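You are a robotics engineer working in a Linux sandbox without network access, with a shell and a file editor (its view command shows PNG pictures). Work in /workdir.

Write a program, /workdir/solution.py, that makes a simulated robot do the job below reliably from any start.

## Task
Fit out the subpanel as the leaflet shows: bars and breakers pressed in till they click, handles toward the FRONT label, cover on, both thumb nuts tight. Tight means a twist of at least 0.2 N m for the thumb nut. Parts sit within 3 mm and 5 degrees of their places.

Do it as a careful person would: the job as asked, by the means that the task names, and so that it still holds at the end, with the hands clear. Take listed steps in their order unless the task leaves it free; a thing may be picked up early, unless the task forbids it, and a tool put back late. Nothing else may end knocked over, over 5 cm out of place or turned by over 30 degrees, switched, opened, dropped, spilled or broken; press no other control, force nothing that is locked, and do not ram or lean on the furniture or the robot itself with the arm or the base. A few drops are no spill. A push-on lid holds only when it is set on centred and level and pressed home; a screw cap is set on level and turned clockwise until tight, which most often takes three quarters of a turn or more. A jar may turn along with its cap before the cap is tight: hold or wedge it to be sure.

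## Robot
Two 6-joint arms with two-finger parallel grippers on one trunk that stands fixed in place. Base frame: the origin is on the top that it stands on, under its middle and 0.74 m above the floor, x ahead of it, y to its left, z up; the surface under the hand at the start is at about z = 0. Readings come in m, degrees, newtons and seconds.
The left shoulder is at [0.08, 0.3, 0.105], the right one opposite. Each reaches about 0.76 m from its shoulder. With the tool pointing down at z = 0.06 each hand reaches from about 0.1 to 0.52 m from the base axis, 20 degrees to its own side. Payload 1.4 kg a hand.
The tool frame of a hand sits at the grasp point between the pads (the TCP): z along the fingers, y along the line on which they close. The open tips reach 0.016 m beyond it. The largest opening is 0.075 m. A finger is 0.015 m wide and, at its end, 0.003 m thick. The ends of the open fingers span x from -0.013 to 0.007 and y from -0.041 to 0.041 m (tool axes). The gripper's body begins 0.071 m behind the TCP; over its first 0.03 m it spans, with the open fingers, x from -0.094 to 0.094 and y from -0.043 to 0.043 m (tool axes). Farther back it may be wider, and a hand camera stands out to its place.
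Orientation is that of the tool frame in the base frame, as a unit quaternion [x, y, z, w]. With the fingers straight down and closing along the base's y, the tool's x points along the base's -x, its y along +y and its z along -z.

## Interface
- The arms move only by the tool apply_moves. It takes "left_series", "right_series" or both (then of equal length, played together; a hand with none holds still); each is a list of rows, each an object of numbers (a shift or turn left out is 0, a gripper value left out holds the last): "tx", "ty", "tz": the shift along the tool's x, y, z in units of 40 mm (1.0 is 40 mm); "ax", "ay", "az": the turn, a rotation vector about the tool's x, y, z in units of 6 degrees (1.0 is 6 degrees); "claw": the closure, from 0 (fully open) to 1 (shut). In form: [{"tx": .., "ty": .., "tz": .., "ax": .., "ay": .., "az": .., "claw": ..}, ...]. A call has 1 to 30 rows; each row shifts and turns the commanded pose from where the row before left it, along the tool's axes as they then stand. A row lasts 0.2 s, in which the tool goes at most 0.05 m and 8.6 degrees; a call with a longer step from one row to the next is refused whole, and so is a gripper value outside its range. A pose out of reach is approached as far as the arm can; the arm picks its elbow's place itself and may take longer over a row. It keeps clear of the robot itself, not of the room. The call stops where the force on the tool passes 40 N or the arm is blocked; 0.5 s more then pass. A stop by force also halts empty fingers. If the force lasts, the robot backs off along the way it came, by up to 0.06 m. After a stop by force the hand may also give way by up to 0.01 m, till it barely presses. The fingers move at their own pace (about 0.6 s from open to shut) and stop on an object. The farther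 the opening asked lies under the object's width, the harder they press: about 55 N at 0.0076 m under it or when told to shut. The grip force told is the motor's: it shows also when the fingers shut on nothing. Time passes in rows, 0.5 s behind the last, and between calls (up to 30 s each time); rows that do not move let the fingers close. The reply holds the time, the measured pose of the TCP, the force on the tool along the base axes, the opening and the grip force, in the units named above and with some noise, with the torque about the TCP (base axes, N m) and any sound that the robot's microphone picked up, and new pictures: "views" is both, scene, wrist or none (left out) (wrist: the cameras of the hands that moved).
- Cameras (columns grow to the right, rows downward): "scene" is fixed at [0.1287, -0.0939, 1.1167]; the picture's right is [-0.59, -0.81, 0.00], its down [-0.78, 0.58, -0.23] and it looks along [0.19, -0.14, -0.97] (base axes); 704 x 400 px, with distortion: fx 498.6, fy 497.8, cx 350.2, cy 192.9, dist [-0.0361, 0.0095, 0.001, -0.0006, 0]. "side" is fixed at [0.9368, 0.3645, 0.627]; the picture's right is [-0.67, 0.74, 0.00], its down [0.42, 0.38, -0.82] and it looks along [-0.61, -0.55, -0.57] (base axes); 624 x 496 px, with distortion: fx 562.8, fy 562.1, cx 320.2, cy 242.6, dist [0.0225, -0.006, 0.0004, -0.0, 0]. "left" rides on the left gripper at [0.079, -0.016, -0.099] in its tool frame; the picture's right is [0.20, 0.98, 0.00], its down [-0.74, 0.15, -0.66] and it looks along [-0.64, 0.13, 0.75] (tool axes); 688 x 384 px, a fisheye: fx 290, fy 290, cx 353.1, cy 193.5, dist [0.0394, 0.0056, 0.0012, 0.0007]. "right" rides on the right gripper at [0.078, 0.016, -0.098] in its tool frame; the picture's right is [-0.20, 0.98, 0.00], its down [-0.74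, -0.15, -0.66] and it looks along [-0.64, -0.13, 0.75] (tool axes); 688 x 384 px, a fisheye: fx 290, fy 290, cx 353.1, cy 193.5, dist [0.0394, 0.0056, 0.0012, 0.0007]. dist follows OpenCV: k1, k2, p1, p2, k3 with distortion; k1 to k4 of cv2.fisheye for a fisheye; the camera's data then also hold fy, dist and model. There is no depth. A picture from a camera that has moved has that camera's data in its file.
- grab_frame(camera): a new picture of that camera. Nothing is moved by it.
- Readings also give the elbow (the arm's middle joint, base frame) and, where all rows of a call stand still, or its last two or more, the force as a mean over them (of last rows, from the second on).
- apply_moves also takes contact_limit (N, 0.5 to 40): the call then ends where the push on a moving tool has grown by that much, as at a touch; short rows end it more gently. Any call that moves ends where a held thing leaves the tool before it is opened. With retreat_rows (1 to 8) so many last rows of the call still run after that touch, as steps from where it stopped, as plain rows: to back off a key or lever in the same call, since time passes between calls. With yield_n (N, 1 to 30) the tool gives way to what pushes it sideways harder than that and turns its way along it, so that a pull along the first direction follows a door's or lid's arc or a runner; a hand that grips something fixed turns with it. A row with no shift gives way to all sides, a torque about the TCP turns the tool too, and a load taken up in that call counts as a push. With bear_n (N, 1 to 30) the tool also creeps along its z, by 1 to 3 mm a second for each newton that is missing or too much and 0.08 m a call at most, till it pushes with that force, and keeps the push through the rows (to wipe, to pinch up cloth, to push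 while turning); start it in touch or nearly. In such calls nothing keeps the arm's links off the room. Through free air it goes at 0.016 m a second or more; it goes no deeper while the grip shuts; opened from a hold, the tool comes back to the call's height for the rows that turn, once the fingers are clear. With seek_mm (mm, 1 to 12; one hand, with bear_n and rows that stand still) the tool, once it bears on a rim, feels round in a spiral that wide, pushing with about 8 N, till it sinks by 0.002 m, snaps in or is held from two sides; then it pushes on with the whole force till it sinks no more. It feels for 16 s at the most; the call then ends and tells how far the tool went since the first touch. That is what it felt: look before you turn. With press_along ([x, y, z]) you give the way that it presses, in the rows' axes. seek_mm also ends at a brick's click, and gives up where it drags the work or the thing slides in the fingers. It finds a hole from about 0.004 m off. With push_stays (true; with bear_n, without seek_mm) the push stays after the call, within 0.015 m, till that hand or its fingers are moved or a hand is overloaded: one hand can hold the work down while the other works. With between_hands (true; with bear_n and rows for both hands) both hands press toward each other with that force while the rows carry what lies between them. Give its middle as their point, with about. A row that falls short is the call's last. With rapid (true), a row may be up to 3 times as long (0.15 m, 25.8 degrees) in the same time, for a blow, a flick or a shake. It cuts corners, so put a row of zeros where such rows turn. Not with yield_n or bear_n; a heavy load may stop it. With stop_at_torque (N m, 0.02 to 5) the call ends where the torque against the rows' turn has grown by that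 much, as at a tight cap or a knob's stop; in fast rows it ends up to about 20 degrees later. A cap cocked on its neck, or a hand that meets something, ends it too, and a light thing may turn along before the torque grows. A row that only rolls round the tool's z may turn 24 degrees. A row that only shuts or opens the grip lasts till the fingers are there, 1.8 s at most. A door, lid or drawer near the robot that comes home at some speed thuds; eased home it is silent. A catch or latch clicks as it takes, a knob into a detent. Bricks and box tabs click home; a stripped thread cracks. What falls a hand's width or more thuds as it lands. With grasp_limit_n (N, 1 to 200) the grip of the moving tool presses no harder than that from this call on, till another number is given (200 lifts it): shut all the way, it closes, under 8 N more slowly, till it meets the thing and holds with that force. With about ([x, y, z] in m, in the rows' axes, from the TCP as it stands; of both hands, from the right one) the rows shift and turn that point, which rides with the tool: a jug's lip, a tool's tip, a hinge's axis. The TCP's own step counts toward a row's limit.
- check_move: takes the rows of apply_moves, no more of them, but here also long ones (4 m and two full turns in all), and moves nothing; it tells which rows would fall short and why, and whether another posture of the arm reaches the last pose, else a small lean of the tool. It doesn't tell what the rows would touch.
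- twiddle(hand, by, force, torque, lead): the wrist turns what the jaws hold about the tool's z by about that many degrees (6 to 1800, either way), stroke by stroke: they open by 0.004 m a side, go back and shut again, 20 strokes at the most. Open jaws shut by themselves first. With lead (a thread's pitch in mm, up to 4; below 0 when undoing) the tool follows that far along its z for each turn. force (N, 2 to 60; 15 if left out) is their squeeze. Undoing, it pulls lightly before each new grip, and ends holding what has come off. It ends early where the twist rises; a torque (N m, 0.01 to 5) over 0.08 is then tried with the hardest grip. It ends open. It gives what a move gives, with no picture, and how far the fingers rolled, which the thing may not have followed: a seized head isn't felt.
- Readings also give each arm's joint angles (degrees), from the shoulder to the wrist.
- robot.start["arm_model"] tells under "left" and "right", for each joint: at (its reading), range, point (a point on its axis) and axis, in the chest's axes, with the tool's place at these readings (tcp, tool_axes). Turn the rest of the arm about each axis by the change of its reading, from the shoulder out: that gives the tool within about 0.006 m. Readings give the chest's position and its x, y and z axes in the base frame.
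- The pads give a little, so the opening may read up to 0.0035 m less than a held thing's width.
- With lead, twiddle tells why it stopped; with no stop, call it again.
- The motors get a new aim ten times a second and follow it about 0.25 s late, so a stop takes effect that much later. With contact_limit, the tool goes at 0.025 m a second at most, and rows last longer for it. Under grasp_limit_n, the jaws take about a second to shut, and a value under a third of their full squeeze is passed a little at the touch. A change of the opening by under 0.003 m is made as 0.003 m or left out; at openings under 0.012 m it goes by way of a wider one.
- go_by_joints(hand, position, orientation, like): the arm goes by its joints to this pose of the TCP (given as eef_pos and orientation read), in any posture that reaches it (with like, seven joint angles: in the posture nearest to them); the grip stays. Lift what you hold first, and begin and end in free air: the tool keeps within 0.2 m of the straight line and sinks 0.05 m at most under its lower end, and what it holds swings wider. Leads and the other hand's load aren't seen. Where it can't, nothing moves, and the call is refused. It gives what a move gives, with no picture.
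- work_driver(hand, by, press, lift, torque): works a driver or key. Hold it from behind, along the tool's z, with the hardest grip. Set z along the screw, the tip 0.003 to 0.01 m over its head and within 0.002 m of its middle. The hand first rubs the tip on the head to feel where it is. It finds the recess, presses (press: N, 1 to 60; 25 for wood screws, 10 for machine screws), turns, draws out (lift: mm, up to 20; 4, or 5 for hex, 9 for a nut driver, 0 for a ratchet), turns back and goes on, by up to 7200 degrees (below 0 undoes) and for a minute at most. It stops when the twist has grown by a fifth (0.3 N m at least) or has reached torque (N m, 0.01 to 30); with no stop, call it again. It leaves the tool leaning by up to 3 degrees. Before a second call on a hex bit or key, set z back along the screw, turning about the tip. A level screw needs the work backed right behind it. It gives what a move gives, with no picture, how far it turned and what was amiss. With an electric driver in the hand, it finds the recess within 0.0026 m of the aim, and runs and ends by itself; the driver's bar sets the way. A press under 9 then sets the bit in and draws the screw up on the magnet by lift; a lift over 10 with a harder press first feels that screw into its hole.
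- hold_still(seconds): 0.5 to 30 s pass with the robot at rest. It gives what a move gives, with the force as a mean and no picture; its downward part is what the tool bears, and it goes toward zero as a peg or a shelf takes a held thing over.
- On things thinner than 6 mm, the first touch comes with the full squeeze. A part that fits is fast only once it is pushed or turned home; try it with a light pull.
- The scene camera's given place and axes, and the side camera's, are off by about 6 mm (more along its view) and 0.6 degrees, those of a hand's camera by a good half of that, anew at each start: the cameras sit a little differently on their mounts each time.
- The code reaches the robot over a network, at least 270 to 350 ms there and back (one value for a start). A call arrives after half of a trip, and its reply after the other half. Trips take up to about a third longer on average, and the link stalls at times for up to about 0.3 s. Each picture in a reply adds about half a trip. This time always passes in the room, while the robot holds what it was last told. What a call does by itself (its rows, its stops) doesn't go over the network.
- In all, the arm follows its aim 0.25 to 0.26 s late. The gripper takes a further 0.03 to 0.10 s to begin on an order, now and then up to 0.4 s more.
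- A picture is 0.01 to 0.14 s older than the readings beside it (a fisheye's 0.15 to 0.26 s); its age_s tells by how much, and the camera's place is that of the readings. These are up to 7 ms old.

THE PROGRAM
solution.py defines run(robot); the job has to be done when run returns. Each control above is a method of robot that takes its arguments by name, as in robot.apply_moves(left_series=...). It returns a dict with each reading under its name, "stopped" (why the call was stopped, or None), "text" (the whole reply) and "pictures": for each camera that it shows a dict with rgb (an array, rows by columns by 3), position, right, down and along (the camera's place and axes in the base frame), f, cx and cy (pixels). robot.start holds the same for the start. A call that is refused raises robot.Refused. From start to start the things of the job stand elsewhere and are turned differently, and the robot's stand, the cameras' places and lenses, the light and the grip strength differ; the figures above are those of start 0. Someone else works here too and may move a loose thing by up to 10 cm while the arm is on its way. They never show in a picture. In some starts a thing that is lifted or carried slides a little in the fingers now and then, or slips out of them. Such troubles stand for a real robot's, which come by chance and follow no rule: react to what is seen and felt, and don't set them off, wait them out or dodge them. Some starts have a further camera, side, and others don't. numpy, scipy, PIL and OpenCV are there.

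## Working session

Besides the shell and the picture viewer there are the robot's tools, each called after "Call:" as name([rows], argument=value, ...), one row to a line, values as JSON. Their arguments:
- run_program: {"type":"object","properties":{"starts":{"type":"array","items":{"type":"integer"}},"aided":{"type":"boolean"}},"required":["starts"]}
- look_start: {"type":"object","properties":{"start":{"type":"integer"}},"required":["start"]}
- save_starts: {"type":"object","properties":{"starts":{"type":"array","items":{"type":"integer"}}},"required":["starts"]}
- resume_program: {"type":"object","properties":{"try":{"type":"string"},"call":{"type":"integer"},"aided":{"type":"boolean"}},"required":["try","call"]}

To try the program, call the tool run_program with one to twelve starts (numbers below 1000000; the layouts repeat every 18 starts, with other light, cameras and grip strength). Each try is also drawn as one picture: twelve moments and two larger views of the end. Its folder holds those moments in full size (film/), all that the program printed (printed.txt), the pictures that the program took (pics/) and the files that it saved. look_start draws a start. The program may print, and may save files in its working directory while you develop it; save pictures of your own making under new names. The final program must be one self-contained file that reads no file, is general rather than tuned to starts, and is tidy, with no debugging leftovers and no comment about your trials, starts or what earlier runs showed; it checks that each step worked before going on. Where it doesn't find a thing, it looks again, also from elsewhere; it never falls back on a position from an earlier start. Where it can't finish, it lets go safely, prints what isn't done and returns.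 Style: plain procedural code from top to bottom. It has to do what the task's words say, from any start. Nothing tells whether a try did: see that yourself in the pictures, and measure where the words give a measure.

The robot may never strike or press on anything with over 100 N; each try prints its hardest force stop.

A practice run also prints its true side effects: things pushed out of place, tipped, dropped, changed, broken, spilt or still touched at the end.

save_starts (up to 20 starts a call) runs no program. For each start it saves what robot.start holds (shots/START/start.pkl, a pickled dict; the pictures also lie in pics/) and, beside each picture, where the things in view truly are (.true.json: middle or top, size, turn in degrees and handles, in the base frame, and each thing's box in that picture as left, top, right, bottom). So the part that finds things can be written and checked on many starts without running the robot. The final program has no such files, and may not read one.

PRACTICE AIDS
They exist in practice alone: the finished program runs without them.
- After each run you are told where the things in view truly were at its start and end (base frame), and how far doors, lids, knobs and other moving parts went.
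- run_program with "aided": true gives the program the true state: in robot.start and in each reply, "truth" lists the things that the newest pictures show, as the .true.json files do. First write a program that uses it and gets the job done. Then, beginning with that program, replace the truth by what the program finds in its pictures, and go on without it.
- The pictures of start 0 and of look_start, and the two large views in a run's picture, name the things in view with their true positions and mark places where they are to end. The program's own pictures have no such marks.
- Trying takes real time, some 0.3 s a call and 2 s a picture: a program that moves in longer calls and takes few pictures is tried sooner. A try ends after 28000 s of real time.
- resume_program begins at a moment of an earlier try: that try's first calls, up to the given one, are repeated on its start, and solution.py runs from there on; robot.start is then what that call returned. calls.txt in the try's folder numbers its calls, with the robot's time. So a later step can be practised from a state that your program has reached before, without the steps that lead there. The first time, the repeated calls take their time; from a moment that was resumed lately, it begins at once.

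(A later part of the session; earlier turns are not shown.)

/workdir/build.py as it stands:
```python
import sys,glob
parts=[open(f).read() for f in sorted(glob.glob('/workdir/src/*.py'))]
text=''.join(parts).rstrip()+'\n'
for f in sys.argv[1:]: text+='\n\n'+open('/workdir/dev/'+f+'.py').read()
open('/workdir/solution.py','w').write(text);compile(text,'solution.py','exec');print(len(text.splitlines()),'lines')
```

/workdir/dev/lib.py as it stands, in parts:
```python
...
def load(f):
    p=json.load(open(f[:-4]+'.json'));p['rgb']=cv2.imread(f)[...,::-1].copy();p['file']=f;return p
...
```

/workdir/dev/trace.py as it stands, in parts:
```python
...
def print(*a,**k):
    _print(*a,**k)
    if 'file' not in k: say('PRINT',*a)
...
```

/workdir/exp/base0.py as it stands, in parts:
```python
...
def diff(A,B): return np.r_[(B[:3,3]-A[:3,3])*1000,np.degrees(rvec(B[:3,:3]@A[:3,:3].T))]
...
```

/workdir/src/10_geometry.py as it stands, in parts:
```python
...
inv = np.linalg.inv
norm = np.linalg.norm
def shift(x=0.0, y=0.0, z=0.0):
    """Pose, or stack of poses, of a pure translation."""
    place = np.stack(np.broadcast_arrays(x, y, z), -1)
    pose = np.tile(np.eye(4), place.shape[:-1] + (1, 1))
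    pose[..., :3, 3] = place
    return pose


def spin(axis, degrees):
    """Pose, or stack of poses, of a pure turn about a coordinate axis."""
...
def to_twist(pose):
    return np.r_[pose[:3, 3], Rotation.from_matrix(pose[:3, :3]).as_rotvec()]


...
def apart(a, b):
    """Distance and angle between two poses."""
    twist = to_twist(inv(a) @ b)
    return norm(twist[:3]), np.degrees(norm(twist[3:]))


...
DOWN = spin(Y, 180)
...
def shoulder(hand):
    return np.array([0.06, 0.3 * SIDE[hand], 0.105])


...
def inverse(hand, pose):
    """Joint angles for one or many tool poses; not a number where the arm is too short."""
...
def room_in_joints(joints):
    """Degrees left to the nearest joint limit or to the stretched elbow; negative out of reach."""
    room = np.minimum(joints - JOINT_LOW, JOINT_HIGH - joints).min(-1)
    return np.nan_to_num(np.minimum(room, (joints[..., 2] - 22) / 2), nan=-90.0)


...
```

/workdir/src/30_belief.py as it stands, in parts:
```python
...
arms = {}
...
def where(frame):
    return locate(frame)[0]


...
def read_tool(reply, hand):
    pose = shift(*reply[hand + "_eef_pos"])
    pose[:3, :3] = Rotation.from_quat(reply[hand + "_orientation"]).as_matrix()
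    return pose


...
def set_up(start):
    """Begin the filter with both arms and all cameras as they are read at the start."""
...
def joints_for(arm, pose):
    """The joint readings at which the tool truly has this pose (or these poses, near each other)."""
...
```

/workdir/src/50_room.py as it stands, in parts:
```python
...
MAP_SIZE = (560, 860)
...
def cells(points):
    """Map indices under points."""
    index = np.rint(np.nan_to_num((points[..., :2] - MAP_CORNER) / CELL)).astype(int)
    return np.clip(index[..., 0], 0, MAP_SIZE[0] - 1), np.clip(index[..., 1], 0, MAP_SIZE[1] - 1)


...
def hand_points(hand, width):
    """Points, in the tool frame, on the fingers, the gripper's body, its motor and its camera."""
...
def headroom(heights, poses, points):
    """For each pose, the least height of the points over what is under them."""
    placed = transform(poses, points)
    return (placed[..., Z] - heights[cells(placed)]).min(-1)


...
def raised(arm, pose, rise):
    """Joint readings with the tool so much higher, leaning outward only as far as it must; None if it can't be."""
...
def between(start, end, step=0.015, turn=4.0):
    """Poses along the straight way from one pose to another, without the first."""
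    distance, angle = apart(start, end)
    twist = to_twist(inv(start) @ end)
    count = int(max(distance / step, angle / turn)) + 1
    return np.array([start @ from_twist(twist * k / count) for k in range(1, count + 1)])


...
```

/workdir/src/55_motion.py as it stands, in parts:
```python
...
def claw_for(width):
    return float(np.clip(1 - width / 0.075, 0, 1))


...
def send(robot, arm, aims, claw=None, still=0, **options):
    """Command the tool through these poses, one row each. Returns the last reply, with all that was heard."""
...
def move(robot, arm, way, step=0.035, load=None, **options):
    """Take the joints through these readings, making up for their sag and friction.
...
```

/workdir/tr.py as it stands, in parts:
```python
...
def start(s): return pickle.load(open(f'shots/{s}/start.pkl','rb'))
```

Call:
run_program(starts=[4,15])

```text
start 4: the program ran to its end; ended at 381 s after 135 calls; force stops 0; side effects: none; picture: runs/018_start4/film.png
truly, at the start (base frame, m): subpanel enclosure middle [0.25, -0.283, 0.033], turned -88.0 degrees; panel cover middle [0.445, -0.29, 0.01], turned -90.0 degrees; brass ground bar middle [0.395, -0.038, 0.005], turned -62.0 degrees; silver neutral bar middle [0.513, -0.528, 0.008], turned -108.0 degrees; green double breaker middle [0.352, -0.536, 0.033], turned -97.0 degrees; red twenty amp breaker middle [0.214, -0.072, 0.033], turned -80.0 degrees; red twenty amp breaker middle [0.242, -0.493, 0.033], turned -83.0 degrees; blue fifteen amp breaker middle [0.12, -0.075, 0.033], turned -80.0 degrees; yellow twenty five amp breaker middle [0.317, -0.074, 0.033], turned -89.0 degrees; blue fifteen amp breaker middle [0.122, -0.559, 0.033], turned -97.0 degrees; blue fifteen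 amp breaker middle [0.173, -0.022, 0.033], turned -92.0 degrees; red twenty amp breaker middle [0.316, -0.027, 0.033], turned -82.0 degrees; yellow twenty five amp breaker middle [0.153, -0.635, 0.033], turned -87.0 degrees; red twenty amp breaker middle [0.272, 0.041, 0.033], turned -108.0 degrees; blue fifteen amp breaker middle [0.26, -0.622, 0.033], turned -83.0 degrees; thumb nut middle [0.454, 0.004, 0.008], turned -110.0 degrees
truly, at the end (base frame, m): subpanel enclosure middle [0.25, -0.283, 0.033], turned -88.0 degrees; panel cover middle [0.445, -0.29, 0.01], turned -90.0 degrees; brass ground bar middle [0.187, -0.256, 0.038], turned -87.0 degrees; silver neutral bar middle [0.513, -0.528, 0.008], turned -108.0 degrees; green double breaker middle [0.352, -0.536, 0.033], turned -97.0 degrees; red twenty amp breaker middle [0.214, -0.072, 0.033], turned -80.0 degrees; red twenty amp breaker middle [0.242, -0.493, 0.033], turned -83.0 degrees; blue fifteen amp breaker middle [0.12, -0.075, 0.033], turned -80.0 degrees; yellow twenty five amp breaker middle [0.317, -0.074, 0.033], turned -89.0 degrees; blue fifteen amp breaker middle [0.122, -0.559, 0.033], turned -97.0 degrees; blue fifteen amp breaker middle [0.173, -0.022, 0.033], turned -92.0 degrees; red twenty amp breaker middle [0.316, -0.027, 0.033], turned -82.0 degrees; yellow twenty five amp breaker middle [0.153, -0.635, 0.033], turned -87.0 degrees; red twenty amp breaker middle [0.272, 0.041, 0.033], turned -108.0 degrees; blue fifteen amp breaker middle [0.26, -0.622, 0.033], turned -83.0 degrees; thumb nut middle [0.454, 0.004, 0.008], turned -110.0 degrees
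Setback: the fingers did not close on the brass part as they should
Setback: the fingers did not close on the brass part as they should
Not done: silver, green, red, red, blue, yellow, blue, blue, red, yellow, red, blue, cover, nut, nut

start 15: the program ran to its end; ended at 14523 s after 7496 calls; force stops 0; side effects: none; picture: runs/018_start15/film.png
truly, at the start (base frame, m): subpanel enclosure middle [0.207, -0.302, 0.033], turned -90.0 degrees; panel cover middle [0.395, -0.29, 0.01], turned -90.0 degrees; brass ground bar middle [0.364, -0.056, 0.008], turned -81.0 degrees; silver neutral bar middle [0.394, -0.544, 0.008], turned -74.0 degrees; green double breaker middle [0.299, -0.537, 0.033], turned -86.0 degrees; red twenty amp breaker middle [0.141, -0.082, 0.012], turned 82.0 degrees; red twenty amp breaker middle [0.177, -0.514, 0.033], turned -87.0 degrees; blue fifteen amp breaker middle [0.152, -0.019, 0.033], turned -93.0 degrees; yellow twenty five amp breaker middle [0.241, -0.077, 0.033], turned -101.0 degrees; blue fifteen amp breaker middle [0.198, -0.561, 0.033], turned -84.0 degrees; blue fifteen amp breaker middle [0.136, 0.074, 0.033], turned -89.0 degrees; red twenty amp breaker middle [0.264, -0.016, 0.033], turned -95.0 degrees; yellow twenty five amp breaker middle [0.077, -0.51, 0.033], turned -69.0 degrees; red twenty amp breaker middle [0.336, 0.041, 0.033], turned -94.0 degrees; blue fifteen amp breaker middle [0.268, -0.633, 0.012], turned 178.0 degrees; thumb nut middle [0.441, -0.014, 0.008], turned 134.0 degrees
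truly, at the end (base frame, m): subpanel enclosure middle [0.207, -0.302, 0.033], turned -90.0 degrees; panel cover middle [0.395, -0.29, 0.01], turned -90.0 degrees; brass ground bar middle [0.145, -0.273, 0.038], turned 90.0 degrees; silver neutral bar middle [0.235, 0.069, 0.04], turned -154.0 degrees; green double breaker middle [0.298, -0.536, 0.033], turned -87.0 degrees; red twenty amp breaker middle [0.141, -0.082, 0.012], turned 82.0 degrees; red twenty amp breaker middle [0.177, -0.514, 0.033], turned -87.0 degrees; blue fifteen amp breaker middle [0.152, -0.019, 0.033], turned -93.0 degrees; yellow twenty five amp breaker middle [0.241, -0.077, 0.033], turned -101.0 degrees; blue fifteen amp breaker middle [0.198, -0.561, 0.033], turned -84.0 degrees; blue fifteen amp breaker middle [0.136, 0.074, 0.033], turned -89.0 degrees; red twenty amp breaker middle [0.264, -0.016, 0.033], turned -95.0 degrees; yellow twenty five amp breaker middle [0.077, -0.51, 0.033], turned -69.0 degrees; red twenty amp breaker middle [0.336, 0.041, 0.033], turned -94.0 degrees; blue fifteen amp breaker middle [0.268, -0.633, 0.012], turned 178.0 degrees; thumb nut middle [0.441, -0.014, 0.008], turned 134.0 degrees
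Setback: the brass part is not seen where it should be
Setback: the brass part did not click in
Setback: a part has slipped out of the fingers
Setback: a part has slipped out of the fingers
Setback: a part has slipped out of the fingers
Setback: the part lies badly in the fingers
Setback: the brass part is not seen where it should be
Setback: the brass part is not seen where it should be
Setback: the silver part is not seen where it should be
Setback: the brass part is not seen where it should be
Setback: the brass part is not seen where it should be
Setback: the brass part is not seen where it should be
Setback: a part has slipped out of the fingers
Setback: the brass part is not seen where it should be
Setback: the brass part is not seen where it should be
Setback: the brass part is not seen where it should be
Setback: a part has slipped out of the fingers
Setback: the fingers did not close on the brass part as they should
Setback: the brass part is not seen where it should be
Setback: the part lies badly in the fingers
Setback: the brass part is not seen where it should be
Setback: a part has slipped out of the fingers
Setback: a part has slipped out of the fingers
Setback: the part lies badly in the fingers
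Setback: the brass part does not sit in its place
Not done: brass, silver, green, red, red, blue, yellow, blue, blue, red, yellow, red, blue, cover, nut, nut
```

```bash
cd /workdir; cat runs/018_start4/trace.txt | cut -c1-170 | grep -v found; echo; head -90 runs/018_start15/trace.txt | cut -c1-170 | grep -v found
```

```text
[0] == survey ['enclosure', 'brass', 'silver', 'green', 'red', 'red', 'blue', 'yellow', 'blue', 'blue', 'red', 'yellow', 'red', 'blue', 'cover', 'nut', 'nut']
[45] surveyed, missing [] real 177
[45] == brass st1 [391 -39] right g65 cost 4.2 real 178 cpu 64 t 192
[48]   look bra 0.89/2.2/686
[50]   look bra 0.67/1.7/672
[52]   down [0.4, -0.0, -2.1, -0.1, 0.3, 0.1]
[53]   width 0.0143
[55]   look bra 0.93/3.8/540
[55]  goal table st4 [ 136 -505] in hand [-0.0, -0.8, 2.2, 4.1, -0.5, 2.8]
[57]   look bra 0.68/3.0/321
[63]   look bra 0.62/3.0/451
[63] == brass st4 [ 136 -504] right g18 cost 2.2 real 210 cpu 68 t 233
[65]   look bra 0.78/0.9/539
[67]   look bra 0.77/0.5/536
[69]   down [-62.4, 21.2, -61.1, 8.6, 15.6, 25.4]
[70] PRINT Setback: the fingers did not close on the brass part as they should
[70] == free hands
[72] == brass st4 [ 137 -503] right g21 cost 2.6 real 221 cpu 70 t 252
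[74]   look bra 0.46/2.3/165
[76]   look bra 0.57/2.6/173
[78]   down [28.2, -10.4, -36.7, -2.7, -0.2, 0.9]
[79] PRINT Setback: the fingers did not close on the brass part as they should
[79] == free hands
[81] == brass st4 [ 136 -503] right g23 cost 2.9 real 232 cpu 73 t 270
[83]   look bra 0.72/2.2/141
[85]   look bra 0.64/2.2/187
[87]   down [18.8, -3.3, -27.6, 0.4, -0.2, 0.8]
[88]   width 0.009
[90]   look bra 0.79/1.0/155
[90]  goal table st0 [ 130 -500] in hand [-18.4, 0.2, 27.1, 0.0, -0.0, 0.2]
[93]   look bra 0.85/0.6/135
[99]   look bra 0.48/1.4/440
[99] == brass st0 [ 130 -497] right g1 cost 0.4 real 257 cpu 74 t 305
[101]   look bra 0.63/4.0/776
[103]   look bra 0.74/0.9/733
[104]   down [2.5, 0.4, -0.7, 0.3, 0.2, -0.3]
[105]   width 0.0092
[107]   look bra 0.72/0.7/519
[107]  goal 0 in hand [-3.0, 0.0, 0.6, 0.5, 0.1, 0.2]
[109]   look bra 0.46/3.0/493 enc 0.70/2.9/2182
[111]   look bra 0.52/2.5/468 enc 0.73/0.7/2053
[111]   off [-2.2, -1.1, 1.5, -0.7, 0.8, 0.1]
[114]   look bra 0.56/1.7/495 enc 0.73/1.1/2036
[114]   off [1.6, -1.7, 0.3, -0.6, -0.3, 0.4]
[117]   look bra 0.54/1.4/499 enc 0.73/1.1/2043
[117]   off [1.3, -2.6, -0.2, -0.6, -0.3, -0.2]
[120]   look bra 0.54/1.1/509 enc 0.71/1.0/2030
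[120]   off [0.6, -2.4, -1.0, -0.5, -0.2, 0.1]
[122]   look bra 0.57/1.3/516 enc 0.76/0.5/1949
[122]   off [0.1, -1.2, 0.4, -0.2, -0.1, 0.1]
[123]   bear [0.0, 0.0, -3.0] F [0.7, 0.6, 2.4] off [-0.7, 1.8, -1.8, 0.3, 0.2, 0.2]
[124]   bear [0.0, 2.2, -3.0] F [-2.6, -0.7, 0.5] off [-2.0, 1.8, -0.3, 0.3, 0.4, 0.3]
[125]   bear [2.2, 2.2, -3.0] F [-1.0, 1.6, 1.4] off [-0.1, 2.0, -0.1, 0.9, 0.2, 0.2]
[126]   bear [2.2, 2.2, -3.0] F [-3.3, 1.3, 1.3] off [-0.1, 1.8, 1.7, 0.8, 0.6, -0.1]
[127]   bear [1.1, 2.2, -5.0] F [-1.0, 1.4, 4.6] off [-0.7, 1.2, 2.6, 0.2, 1.4, -0.0]
[128]   >> heard: snap
[128]   bear [0, 0, -12] F [0.1, 1.0, 12.7] off [-0.8, 0.1, 0.7, 0.1, 1.1, -0.0]
[129]   bear [0, 0, 0] F [-0.2, -1.5, -1.6] off [-0.7, 0.3, 1.0, 0.0, 0.9, -0.0]
[133]   look bra 0.61/2.0/535 enc 0.67/0.7/2492
[133]   off [1.2, -0.4, 1.6, -0.2, -1.2, -0.2]
[135] PRINT Not done: silver, green, red, red, blue, yellow, blue, blue, red, yellow, red, blue, cover, nut, nut
[135] END real 318 cpu 81 t 381

[0] == survey ['enclosure', 'brass', 'silver', 'green', 'red', 'red', 'blue', 'yellow', 'blue', 'blue', 'red', 'yellow', 'red', 'blue', 'cover', 'nut', 'nut']
[59] surveyed, missing [] real 229
[59] == brass st0 [368 -59] right g0 cost 0.9 real 229 cpu 83 t 258
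[62]   look bra 0.52/6.7/627 BAD
[63]   look bra 0.23/2.4/756 BAD
[63] LOST brass [368. -59.  -0.]
[63] PRINT Setback: the brass part is not seen where it should be
[63] == free hands
[65] == survey ['brass']
[74] surveyed, missing [] real 258
[74] == brass st0 [368 -59] right g1 cost 1.1 real 258 cpu 88 t 307
[77]   look bra 0.59/2.3/727
[79]   look bra 0.57/1.8/752
[80]   down [0.1, 0.4, -0.1, -0.1, 0.0, -0.0]
[81]   width 0.0093
[83]   look bra 0.61/0.4/575
[83]  goal 0 in hand [-0.1, -0.0, -0.5, 0.1, 0.2, -0.1]
[85]   look bra 0.50/5.7/523 enc 0.77/2.2/2099
[87]   look bra 0.59/2.6/539 enc 0.66/1.5/2032
[87]   off [0.2, 0.0, 0.7, -0.2, 0.0, -0.4]
[89]   look bra 0.65/1.6/548 enc 0.68/0.5/1947
[89]   off [-0.1, 0.6, 0.2, -0.3, 0.2, -0.4]
[90]   bear [0.0, 0.0, -3.0] F [0.8, 1.4, 5.7] off [-1.6, 1.3, 1.4, 0.8, 0.6, 0.2]
[91]   bear [0.0, 2.2, -3.0] F [-1.0, 1.6, 5.5] off [-1.7, 1.9, 0.3, 0.6, 0.4, 0.4]
[92]   bear [2.2, 2.2, -3.0] F [-0.8, 3.0, 3.4] off [0.5, 1.7, 0.4, 0.4, -0.4, 0.5]
[93]   bear [2.2, 2.2, -3.0] F [-1.7, 0.4, 6.4] off [0.6, 1.6, 2.5, 0.9, -0.0, 0.3]
[94]   bear [1.1, 2.2, -5.0] F [0.4, -0.4, 11.4] off [0.6, 1.0, 5.1, -4.1, 0.3, 0.6]
[95]   bear [0, 0, -12] F [0.0, 0.2, 10.1] off [0.6, 1.0, 5.1, -4.1, 0.3, 0.6]
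[96]   bear [0, 0, -22] F [-0.8, -0.3, 10.1] off [0.6, 1.0, 5.0, -4.1, 0.3, 0.6]
[97]   bear [0, 0, -30] F [0.1, -1.1, 10.1] off [0.5, 1.1, 5.1, -4.1, 0.3, 0.6]
[98]   bear [0, 0, -37] F [-0.1, 0.2, 11.2] off [0.5, 1.1, 5.1, -4.1, 0.3, 0.6]
[99]   bear [0, 0, 0] F [-0.4, -0.8, 10.5] off [0.5, 1.1, 5.1, -4.1, 0.3, 0.6]
[100]   bear [0, 0, 3] F [0.2, 1.5, 0.6] off [1.2, 1.6, 1.4, -3.7, 0.0, 0.3]
[101]   look bra 0.49/1.4/549 enc 0.73/2.5/1993
[101]   off [0.7, -0.2, 4.7, -4.0, 0.1, 0.5]
[101] PRINT Setback: the brass part did not click in
[101] == free hands
[103]   look bra 0.54/1.6/568
[105]   look bra 0.62/1.6/584
[111]   look bra 0.61/0.5/719
[111] == brass st0 [366 -46] right g15 cost 3.4 real 327 cpu 94 t 391
[113]   look bra 0.61/1.6/711
[115]   look bra 0.66/1.2/728
[116]   down [0.8, 0.0, -1.2, -0.2, -0.1, 0.3]
[117]   width 0.0093
[119]   look bra 0.68/0.5/554
[119]  goal table st0 [370 -50] in hand [-1.2, -0.1, -1.3, -0.3, 0.3, -0.1]
[121]   look bra 0.67/0.2/557
[127]   look bra 0.69/1.1/667
[127] == brass st0 [368 -51] right g15 cost 3.4 real 348 cpu 97 t 420
[129]   look bra 0.58/1.2/728
[131]   look bra 0.67/1.0/708
[132]   down [-1.1, -0.9, -0.1, 0.2, -0.2, 0.2]
[133]   width 0.0093
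[135]   look bra 0.69/1.1/564
[135]  goal table st0 [370 -50] in hand [0.5, -0.1, -0.3, -0.1, 0.4, -0.4]
[137]   look bra 0.66/0.2/569
[143]   look bra 0.68/0.8/667
[143] == brass st0 [369 -51] right g15 cost 3.4 real 370 cpu 99 t 448
[145]   look bra 0.66/0.9/684
[147]   look bra 0.64/1.3/729
[148]   down [0.6, -0.5, -1.4, -0.3, -0.0, 0.1]
[149]   width 0.0093
[151]   look bra 0.70/0.6/534
[151]  goal table st0 [370 -50] in hand [-1.1, -0.1, 0.8, 0.0, 0.2, 0.1]
[153]   look bra 0.69/0.3/544
[159]   look bra 0.69/1.4/662
[159] == brass st0 [370 -51] right g15 cost 3.4 real 391 cpu 102 t 477
[161]   look bra 0.62/0.8/700
[163]   look bra 0.65/1.1/732
[164]   down [-0.5, -0.9, -0.4, 0.3, -0.1, 0.1]
[165]   width 0.0093
```

```bash
cd /workdir; grep found runs/018_start4/trace.txt; cat > dev/calls.py <<'EOF'
import sys,pickle,glob,numpy as np
a=sys.argv[1].split(':');d=sorted(glob.glob(f'/workdir/runs/{int(a[0]):03d}_start{a[1] if len(a)>1 else "*"}'))[0];W=[int(x) for x in sys.argv[2].split(',')]
with open(d+'/log.pkl','rb') as f:
    while True:
        try: e=pickle.load(f)
        except Exception: break
        if e[0]=='call' and e[1]>max(W): break
        if e[0]=='call' and e[1] in W:
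            h=[k[:-7] for k in e[3] if k.endswith('_series')];r=e[4];h=h[0] if h else 'right'
            print(e[1],e[2],{k:(len(v) if k.endswith('series') else v) for k,v in e[3].items()},r.get(h+'_eef_pos'),r.get(h+'_joint angles'),r.get(h+'_force'),r.get(h+'_wrist_torque'),r.get(h+'_width'),r.get('stopped'))
            for l in r.get('text','').splitlines():
                if l.split(':')[0] not in r and not l.startswith('chest') and l.strip(): print('    ',l[:300])
EOF
python dev/calls.py 18:4 66,67,68,69,77,78,86,87; python dev/calls.py 18:15 93,94,95,98,99; rm -f runs/018_start15/cp_[0-9][0-9][0-9][0-9].pkl; du -sh runs/018_start15
```

```text
[3] found enclosure 0 [ 246 -293] su 0.56 sc 0.92
[3] found cover 0 [ 443 -303] su 0.86 sc 1.02
[20] found nut 0 [442  -3] su 0.92 sc 0.89
[20] found red 0 [263  38] su 0.88 sc 0.70
[20] found yellow 0 [307 -78] su 0.79 sc 0.61
[20] found brass 1 [384 -43] su 0.86 sc 0.39
[20] found red 0 [307 -31] su 0.82 sc 0.55
[24] found nut 0 [ 450 -583] su 0.88 sc 0.96
[24] found silver 0 [ 507 -536] su 0.83 sc 0.72
[24] found green 0 [ 345 -542] su 0.88 sc 0.72
[26] found yellow 0 [ 143 -639] su 0.75 sc 0.53
[26] found blue 0 [ 252 -628] su 0.89 sc 0.33
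[28] found red 0 [212 -75] su 0.91 sc 0.40
[30] found blue 0 [117 -78] su 0.75 sc 0.57
[30] found blue 0 [171 -24] su 0.80 sc 0.40
[34] found red 0 [ 235 -497] su 0.81 sc 0.52
[43] found blue 0 [ 115 -564] su 0.84 sc 0.49
66 apply_moves {'right_series': 11} [0.1455, -0.4524, 0.1292] [-79.3, -43.7, 0.0, 135.2, 57.5, 68.6, -7.5] [-0.1, -0.7, 0.3] [-0.01, 0.04, -0.02] 0.0274 None
67 apply_moves {'right_series': 1, 'views': 'wrist'} [0.1455, -0.4524, 0.1292] [-79.3, -43.7, 0.0, 135.2, 57.4, 68.6, -7.5] [0.6, -0.2, 0.6] [-0.01, -0.01, -0.01] 0.0274 None
68 apply_moves {'right_series': 17} [0.1455, -0.4524, 0.1292] [-79.3, -43.7, 0.0, 135.2, 57.4, 68.6, -7.5] [0.2, 0.4, 0.5] [0.02, 0.01, -0.01] 0.0274 None
69 apply_moves {'right_series': 30} [0.1455, -0.4524, 0.1291] [-79.3, -43.7, 0.0, 135.2, 57.4, 68.6, -7.5] [0.7, -0.1, -0.2] [-0.01, 0.05, -0.02] 0.0274 None
77 apply_moves {'right_series': 12} [0.1465, -0.4711, 0.0956] [-114.0, -52.4, 0.0, 161.1, 55.7, 43.6, 112.5] [0.8, 0.2, 1.2] [0.06, 0.02, 0.0] 0.027 None
78 apply_moves {'right_series': 16} [0.1465, -0.4711, 0.0956] [-114.0, -52.4, 0.0, 161.1, 55.7, 43.6, 112.5] [-0.5, 0.4, 0.9] [0.02, 0.03, -0.01] 0.027 None
86 apply_moves {'right_series': 10} [0.146, -0.4785, 0.0843] [-108.6, -44.1, 0.0, 158.0, 53.0, 49.5, 114.3] [0.4, 0.0, 0.7] [0.0, -0.03, 0.0] 0.027 None
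87 apply_moves {'right_series': 13} [0.146, -0.4785, 0.0843] [-108.6, -44.1, 0.0, 158.0, 53.0, 49.5, 114.3] [-0.2, 0.9, 0.4] [0.02, -0.07, 0.02] 0.027 None
93 apply_moves {'right_series': 6} [0.1505, -0.2694, 0.0531] [30.4, -23.0, 0.0, 140.5, 74.3, 83.1, -64.6] [-1.7, 0.4, 6.4] [0.15, 0.03, -0.05] 0.0093 None
94 apply_moves {'right_series': 13} [0.1469, -0.2688, 0.055] [37.5, -34.3, 0.0, 144.3, 72.3, 87.1, -56.4] [0.4, -0.4, 11.4] [0.29, 0.14, 0.03] 0.0093 None
95 apply_moves {'right_series': 7} [0.1469, -0.2688, 0.055] [37.5, -34.3, 0.0, 144.3, 72.3, 87.1, -56.4] [0.0, 0.2, 10.1] [0.31, 0.17, 0.06] 0.0093 None
98 apply_moves {'right_series': 12} [0.147, -0.2688, 0.0549] [37.5, -34.3, 0.0, 144.3, 72.3, 87.1, -56.4] [-0.1, 0.2, 11.2] [0.32, 0.13, 0.02] 0.0093 None
99 apply_moves {'right_series': 6} [0.147, -0.2688, 0.0549] [37.5, -34.3, 0.0, 144.3, 72.3, 87.1, -56.4] [-0.4, -0.8, 10.5] [0.35, 0.16, 0.06] 0.0093 None
825M	runs/018_start15
```

```bash
cd /workdir; rm -rf runs/018_start15/pics/[0-9][0-9][0-9][0-9]_*; cat > dev/test9.py <<'EOF'
def rows_to(a,poses):
    rows=[]
    for b in poses:
        t=to_twist(inv(a)@b);rows.append(dict(zip(("tx","ty","tz","ax","ay","az"),map(float,np.r_[t[:3]/.04,np.degrees(t[3:])/6]))));a=b
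    return rows
def run(robot):
    set_up(robot.start);a=arms['right'];here=a['aim']
    for flip in (90,-90):
      for tilt in (0,-12):
        T=shift(.147,-.269,.05)@spin(Z,flip)@spin(Y,tilt)@DOWN
        r=robot.check_move(right_series=rows_to(here,[shift(.05,0,.08)@T]+[shift(x,0,0)@T for x in (.04,.03,.02,.015,.01,.005,0,-.005)]))
        print(flip,tilt,inverse('right',T).round(),list(r.keys()),r['text'][:900])
EOF
python build.py hooks test9
```

```text
1956 lines
```

Call:
run_program(starts=[15])

```text
start 15: the program ran to its end; ended at 1 s after 4 calls; force stops 0; side effects: none; picture: runs/019_start15/film.png
truly, at the start (base frame, m): subpanel enclosure middle [0.207, -0.302, 0.033], turned -90.0 degrees; panel cover middle [0.395, -0.29, 0.01], turned -90.0 degrees; brass ground bar middle [0.364, -0.056, 0.008], turned -81.0 degrees; silver neutral bar middle [0.394, -0.544, 0.008], turned -74.0 degrees; green double breaker middle [0.299, -0.537, 0.033], turned -86.0 degrees; red twenty amp breaker middle [0.141, -0.082, 0.012], turned 82.0 degrees; red twenty amp breaker middle [0.177, -0.514, 0.033], turned -87.0 degrees; blue fifteen amp breaker middle [0.152, -0.019, 0.033], turned -93.0 degrees; yellow twenty five amp breaker middle [0.241, -0.077, 0.033], turned -101.0 degrees; blue fifteen amp breaker middle [0.198, -0.561, 0.033], turned -84.0 degrees; blue fifteen amp breaker middle [0.136, 0.074, 0.033], turned -89.0 degrees; red twenty amp breaker middle [0.264, -0.016, 0.033], turned -95.0 degrees; yellow twenty five amp breaker middle [0.077, -0.51, 0.033], turned -69.0 degrees; red twenty amp breaker middle [0.336, 0.041, 0.033], turned -94.0 degrees; blue fifteen amp breaker middle [0.268, -0.633, 0.012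], turned 178.0 degrees; thumb nut middle [0.441, -0.014, 0.008], turned 134.0 degrees
truly, at the end (base frame, m): subpanel enclosure middle [0.207, -0.302, 0.033], turned -90.0 degrees; panel cover middle [0.395, -0.29, 0.01], turned -90.0 degrees; brass ground bar middle [0.364, -0.056, 0.008], turned -81.0 degrees; silver neutral bar middle [0.394, -0.544, 0.008], turned -74.0 degrees; green double breaker middle [0.299, -0.537, 0.033], turned -86.0 degrees; red twenty amp breaker middle [0.141, -0.082, 0.012], turned 82.0 degrees; red twenty amp breaker middle [0.177, -0.514, 0.033], turned -87.0 degrees; blue fifteen amp breaker middle [0.152, -0.019, 0.033], turned -93.0 degrees; yellow twenty five amp breaker middle [0.241, -0.077, 0.033], turned -101.0 degrees; blue fifteen amp breaker middle [0.198, -0.561, 0.033], turned -84.0 degrees; blue fifteen amp breaker middle [0.136, 0.074, 0.033], turned -89.0 degrees; red twenty amp breaker middle [0.264, -0.016, 0.033], turned -95.0 degrees; yellow twenty five amp breaker middle [0.077, -0.51, 0.033], turned -69.0 degrees; red twenty amp breaker middle [0.336, 0.041, 0.033], turned -94.0 degrees; blue fifteen amp breaker middle [0.268, -0.633, 0.012], turned 178.0 degrees; thumb nut middle [0.441, -0.014, 0.008], turned 134.0 degrees
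90 0 [ 41. -36. 146.  70.   0. -49.] ['stopped', 'text', 'right hand would fall short', 'pictures'] right hand would fall short: row 3, 4, 5, 6, 7, 8, 9 (row 3: the arm would meet the robot's body; short by 0.009 m and 0.0 degrees; no clear posture reaches the last pose from here)
90 -12 [ 24. -44. 148.  71.  11. -65.] ['stopped', 'text', 'right hand would fall short', 'pictures'] right hand would fall short: row 2, 3, 4, 5, 6, 7, 8, 9 (row 2: the arm would meet the robot's body; short by 0.013 m and 0.0 degrees; no clear posture reaches the last pose from here)
-90 0 [ -8. -44. 149.  75.  -0.  82.] ['stopped', 'text', 'right hand would fall short', 'pictures'] right hand would fall short: row 2, 3, 4, 5, 6, 7, 8, 9 (row 2: the arm would meet the robot's body; short by 0.011 m and 0.0 degrees; no clear posture reaches the last pose from here)
-90 -12 [ 15. -43. 147.  78. -12. 105.] ['stopped', 'text', 'right hand would fall short', 'pictures'] right hand would fall short: row 2, 3, 4, 5, 6, 7, 8, 9 (row 2: the arm would meet the robot's body; short by 0.005 m and 0.0 degrees; no clear posture reaches the last pose from here)
```

```bash
cd /workdir; cat > dev/test9.py <<'EOF'
def rows_to(a,poses):
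    rows=[]
    for b in poses:
        t=to_twist(inv(a)@b);rows.append(dict(zip(("tx","ty","tz","ax","ay","az"),map(float,np.r_[t[:3]/.04,np.degrees(t[3:])/6]))));a=b
    return rows
def run(robot):
    set_up(robot.start);a=arms['right'];R=np.random.default_rng(int(robot.start['right_eef_pos'][0]*1e4)%97);S=shoulder('right');D=[]
    home=joints_for(a,shift(.3,-.3,.16)@DOWN);move(robot,a,raised(a,where(a),.04));move(robot,a,home)
    while len(D)<70:
        big=len(D)%2;h=R.uniform(-40,40);O=spin(Z,h)@spin(Y,-R.uniform(0,45)*big)@spin(X,R.uniform(-35,35)*(1 if big else .5))@spin(Z,R.uniform(-120,120))@DOWN
        at=lambda r,z:shift(S[0]+r*np.cos(np.radians(h)),S[1]+r*np.sin(np.radians(h)),z)@O
        P=np.array([at(.27,.17),*between(at(.27,.17),at(.05,R.uniform(.02,.12)),.008)]);J=inverse('right',P)
        H=np.zeros(MAP_SIZE);H[cells(np.array([.2,0.]))[0]:]=.07
        ok=(room_in_joints(J)>1)&(headroom(H,P,hand_points('right',.075))>.008);ok[1:]&=np.abs(np.diff(J,axis=0)).max(1)<12
        n=len(ok) if ok.all() else np.argmin(ok)
        if n<18: continue
        P,J=P[:n],J[:n];move(robot,a,J[0],claw=claw_for(.012))
        c=robot.check_move(right_series=rows_to(a['aim'],P[-30:]))['text']
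        r=send(robot,a,P);miss=apart(read_tool(r,'right'),P[-1])
        D.append(dict(P=P,J=J,q=a['joints'].copy(),check=c,miss=miss,text=r['text'],F=r['right_force']));_pk.dump(D,open('D.pkl','wb'))
        k=int(np.argmin(norm(P[:,:3,3]-read_tool(r,'right')[:3,3],axis=1)));send(robot,a,P[::-1][:30]);send(robot,a,P[:1] if apart(a['aim'],P[0])[0]<.045 else between(a['aim'],P[0]))
EOF
python build.py hooks test9
```

```text
1965 lines
```

Call:
run_program(starts=[16,8])

```text
start 16: the program crashed; ended at 32 s after 11 calls; force stops 0; side effects: none; picture: runs/020_start16/film.png
truly, at the start (base frame, m): subpanel enclosure middle [0.3, -0.282, 0.033], turned -89.0 degrees; panel cover middle [0.494, -0.314, 0.01], turned -91.0 degrees; brass ground bar middle [0.465, -0.08, 0.008], turned -100.0 degrees; silver neutral bar middle [0.459, -0.563, 0.008], turned -108.0 degrees; green double breaker middle [0.358, -0.558, 0.033], turned -88.0 degrees; red twenty amp breaker middle [0.154, -0.08, 0.033], turned -98.0 degrees; red twenty amp breaker middle [0.172, -0.52, 0.033], turned -107.0 degrees; blue fifteen amp breaker middle [0.26, -0.043, 0.033], turned -83.0 degrees; yellow twenty five amp breaker middle [0.374, -0.073, 0.033], turned -86.0 degrees; blue fifteen amp breaker middle [0.328, -0.492, 0.033], turned -78.0 degrees; blue fifteen amp breaker middle [0.172, 0.035, 0.012], turned 156.0 degrees; red twenty amp breaker middle [0.385, -0.027, 0.033], turned -85.0 degrees; yellow twenty five amp breaker middle [0.247, -0.633, 0.033], turned -87.0 degrees; red twenty amp breaker middle [0.381, 0.073, 0.033], turned -104.0 degrees; blue fifteen amp breaker middle [0.397, -0.643, 0.033], turned -86.0 degrees; thumb nut middle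 [0.486, 0.031, 0.008], turned -99.0 degrees
truly, at the end (base frame, m): subpanel enclosure middle [0.3, -0.282, 0.033], turned -89.0 degrees; panel cover middle [0.494, -0.314, 0.01], turned -91.0 degrees; brass ground bar middle [0.465, -0.08, 0.008], turned -100.0 degrees; silver neutral bar middle [0.459, -0.563, 0.008], turned -108.0 degrees; green double breaker middle [0.358, -0.558, 0.033], turned -88.0 degrees; red twenty amp breaker middle [0.154, -0.08, 0.033], turned -98.0 degrees; red twenty amp breaker middle [0.172, -0.52, 0.033], turned -107.0 degrees; blue fifteen amp breaker middle [0.26, -0.043, 0.033], turned -83.0 degrees; yellow twenty five amp breaker middle [0.374, -0.073, 0.033], turned -86.0 degrees; blue fifteen amp breaker middle [0.328, -0.492, 0.033], turned -78.0 degrees; blue fifteen amp breaker middle [0.172, 0.035, 0.012], turned 156.0 degrees; red twenty amp breaker middle [0.385, -0.027, 0.033], turned -85.0 degrees; yellow twenty five amp breaker middle [0.247, -0.633, 0.033], turned -87.0 degrees; red twenty amp breaker middle [0.381, 0.073, 0.033], turned -104.0 degrees; blue fifteen amp breaker middle [0.397, -0.643, 0.033], turned -86.0 degrees; thumb nut middle [0.486, 0.031, 0.008], turned -99.0 degrees
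Traceback (most recent call last):
  File "solution.py", line 1965, in run
    k=int(np.argmin(norm(P[:,:3,3]-read_tool(r,'right')[:3,3],axis=1)));send(robot,a,P[::-1][:30]);send(robot,a,P[:1] if apart(a['aim'],P[0])[0]<.045 else between(a['aim'],P[0]))
                                                                        ~~~~^^^^^^^^^^^^^^^^^^^^^^
  File "solution.py", line 893, in send
    reply = robot.apply_moves(**{arm["hand"] + "_series": now}, **options)
Refused: row 1 steps farther than a row can; nothing moved

start 8: the program crashed; ended at 25 s after 11 calls; force stops 0; side effects: none; picture: runs/020_start8/film.png
truly, at the start (base frame, m): subpanel enclosure middle [0.299, -0.292, 0.033], turned -93.0 degrees; panel cover middle [0.495, -0.29, 0.01], turned -90.0 degrees; brass ground bar middle [0.48, 0.018, 0.008], turned -65.0 degrees; silver neutral bar middle [0.474, -0.599, 0.008], turned -112.0 degrees; green double breaker middle [0.395, -0.544, 0.033], turned -84.0 degrees; red twenty amp breaker middle [0.143, -0.089, 0.033], turned -67.0 degrees; red twenty amp breaker middle [0.133, -0.45, 0.033], turned -66.0 degrees; blue fifteen amp breaker middle [0.236, -0.063, 0.012], turned -97.0 degrees; yellow twenty five amp breaker middle [0.392, -0.079, 0.033], turned -79.0 degrees; blue fifteen amp breaker middle [0.228, -0.522, 0.033], turned -99.0 degrees; blue fifteen amp breaker middle [0.262, 0.037, 0.033], turned -108.0 degrees; red twenty amp breaker middle [0.402, -0.019, 0.033], turned -83.0 degrees; yellow twenty five amp breaker middle [0.208, -0.602, 0.033], turned -70.0 degrees; red twenty amp breaker middle [0.395, 0.041, 0.033], turned -77.0 degrees; blue fifteen amp breaker middle [0.392, -0.635, 0.012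], turned 16.0 degrees; thumb nut middle [0.537, -0.063, 0.008], turned -164.0 degrees
truly, at the end (base frame, m): subpanel enclosure middle [0.299, -0.292, 0.033], turned -93.0 degrees; panel cover middle [0.495, -0.29, 0.01], turned -90.0 degrees; brass ground bar middle [0.48, 0.018, 0.008], turned -65.0 degrees; silver neutral bar middle [0.474, -0.599, 0.008], turned -112.0 degrees; green double breaker middle [0.395, -0.544, 0.033], turned -84.0 degrees; red twenty amp breaker middle [0.143, -0.089, 0.033], turned -67.0 degrees; red twenty amp breaker middle [0.133, -0.45, 0.033], turned -66.0 degrees; blue fifteen amp breaker middle [0.236, -0.063, 0.012], turned -97.0 degrees; yellow twenty five amp breaker middle [0.392, -0.079, 0.033], turned -79.0 degrees; blue fifteen amp breaker middle [0.228, -0.522, 0.033], turned -99.0 degrees; blue fifteen amp breaker middle [0.262, 0.037, 0.033], turned -108.0 degrees; red twenty amp breaker middle [0.402, -0.019, 0.033], turned -83.0 degrees; yellow twenty five amp breaker middle [0.208, -0.602, 0.033], turned -70.0 degrees; red twenty amp breaker middle [0.395, 0.041, 0.033], turned -77.0 degrees; blue fifteen amp breaker middle [0.392, -0.635, 0.012], turned 16.0 degrees; thumb nut middle [0.537, -0.063, 0.008], turned -164.0 degrees
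Traceback (most recent call last):
  File "solution.py", line 1965, in run
    k=int(np.argmin(norm(P[:,:3,3]-read_tool(r,'right')[:3,3],axis=1)));send(robot,a,P[::-1][:30]);send(robot,a,P[:1] if apart(a['aim'],P[0])[0]<.045 else between(a['aim'],P[0]))
                                                                        ~~~~^^^^^^^^^^^^^^^^^^^^^^
  File "solution.py", line 893, in send
    reply = robot.apply_moves(**{arm["hand"] + "_series": now}, **options)
Refused: row 1 steps farther than a row can; nothing moved
```

```bash
cd /workdir; python dev/calls.py 20:16 5,6,9,10,11 | cut -c1-330; python - <<'EOF'
s=open('/workdir/dev/test9.py').read()
i=s.index("        k=int(np.argmin")
s=s[:i]+"        send(robot,a,between(a['aim'],P[0],.02))\n"
s=s.replace("r=send(robot,a,P);","r=send(robot,a,np.r_[between(a['aim'],P[0]),P]);")
open('/workdir/dev/test9.py','w').write(s)
EOF
python build.py hooks test9
```

```text
1965 linesTraceback (most recent call last):
  File "/workdir/dev/calls.py", line 3, in <module>
    with open(d+'/log.pkl','rb') as f:
         ~~~~^^^^^^^^^^^^^^^^^^^
FileNotFoundError: [Errno 2] No such file or directory: '/workdir/runs/020_start16/log.pkl'
```

Call:
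run_program(starts=[16])

```text
start 16: the program ran to its end; ended at 880 s after 285 calls; force stops 0; side effects: none; picture: runs/021_start16/film.png
truly, at the start (base frame, m): subpanel enclosure middle [0.3, -0.282, 0.033], turned -89.0 degrees; panel cover middle [0.494, -0.314, 0.01], turned -91.0 degrees; brass ground bar middle [0.465, -0.08, 0.008], turned -100.0 degrees; silver neutral bar middle [0.459, -0.563, 0.008], turned -108.0 degrees; green double breaker middle [0.358, -0.558, 0.033], turned -88.0 degrees; red twenty amp breaker middle [0.154, -0.08, 0.033], turned -98.0 degrees; red twenty amp breaker middle [0.172, -0.52, 0.033], turned -107.0 degrees; blue fifteen amp breaker middle [0.26, -0.043, 0.033], turned -83.0 degrees; yellow twenty five amp breaker middle [0.374, -0.073, 0.033], turned -86.0 degrees; blue fifteen amp breaker middle [0.328, -0.492, 0.033], turned -78.0 degrees; blue fifteen amp breaker middle [0.172, 0.035, 0.012], turned 156.0 degrees; red twenty amp breaker middle [0.385, -0.027, 0.033], turned -85.0 degrees; yellow twenty five amp breaker middle [0.247, -0.633, 0.033], turned -87.0 degrees; red twenty amp breaker middle [0.381, 0.073, 0.033], turned -104.0 degrees; blue fifteen amp breaker middle [0.397, -0.643, 0.033], turned -86.0 degrees; thumb nut middle [0.486, 0.031, 0.008], turned -99.0 degrees
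truly, at the end (base frame, m): subpanel enclosure middle [0.3, -0.282, 0.033], turned -89.0 degrees; panel cover middle [0.494, -0.314, 0.01], turned -91.0 degrees; brass ground bar middle [0.465, -0.08, 0.008], turned -100.0 degrees; silver neutral bar middle [0.459, -0.563, 0.008], turned -108.0 degrees; green double breaker middle [0.358, -0.558, 0.033], turned -88.0 degrees; red twenty amp breaker middle [0.154, -0.08, 0.033], turned -98.0 degrees; red twenty amp breaker middle [0.172, -0.52, 0.033], turned -107.0 degrees; blue fifteen amp breaker middle [0.26, -0.043, 0.033], turned -83.0 degrees; yellow twenty five amp breaker middle [0.374, -0.073, 0.033], turned -86.0 degrees; blue fifteen amp breaker middle [0.328, -0.492, 0.033], turned -78.0 degrees; blue fifteen amp breaker middle [0.172, 0.035, 0.012], turned 156.0 degrees; red twenty amp breaker middle [0.385, -0.027, 0.033], turned -85.0 degrees; yellow twenty five amp breaker middle [0.247, -0.633, 0.033], turned -87.0 degrees; red twenty amp breaker middle [0.381, 0.073, 0.033], turned -104.0 degrees; blue fifteen amp breaker middle [0.397, -0.643, 0.033], turned -86.0 degrees; thumb nut middle [0.486, 0.031, 0.008], turned -99.0 degrees
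```

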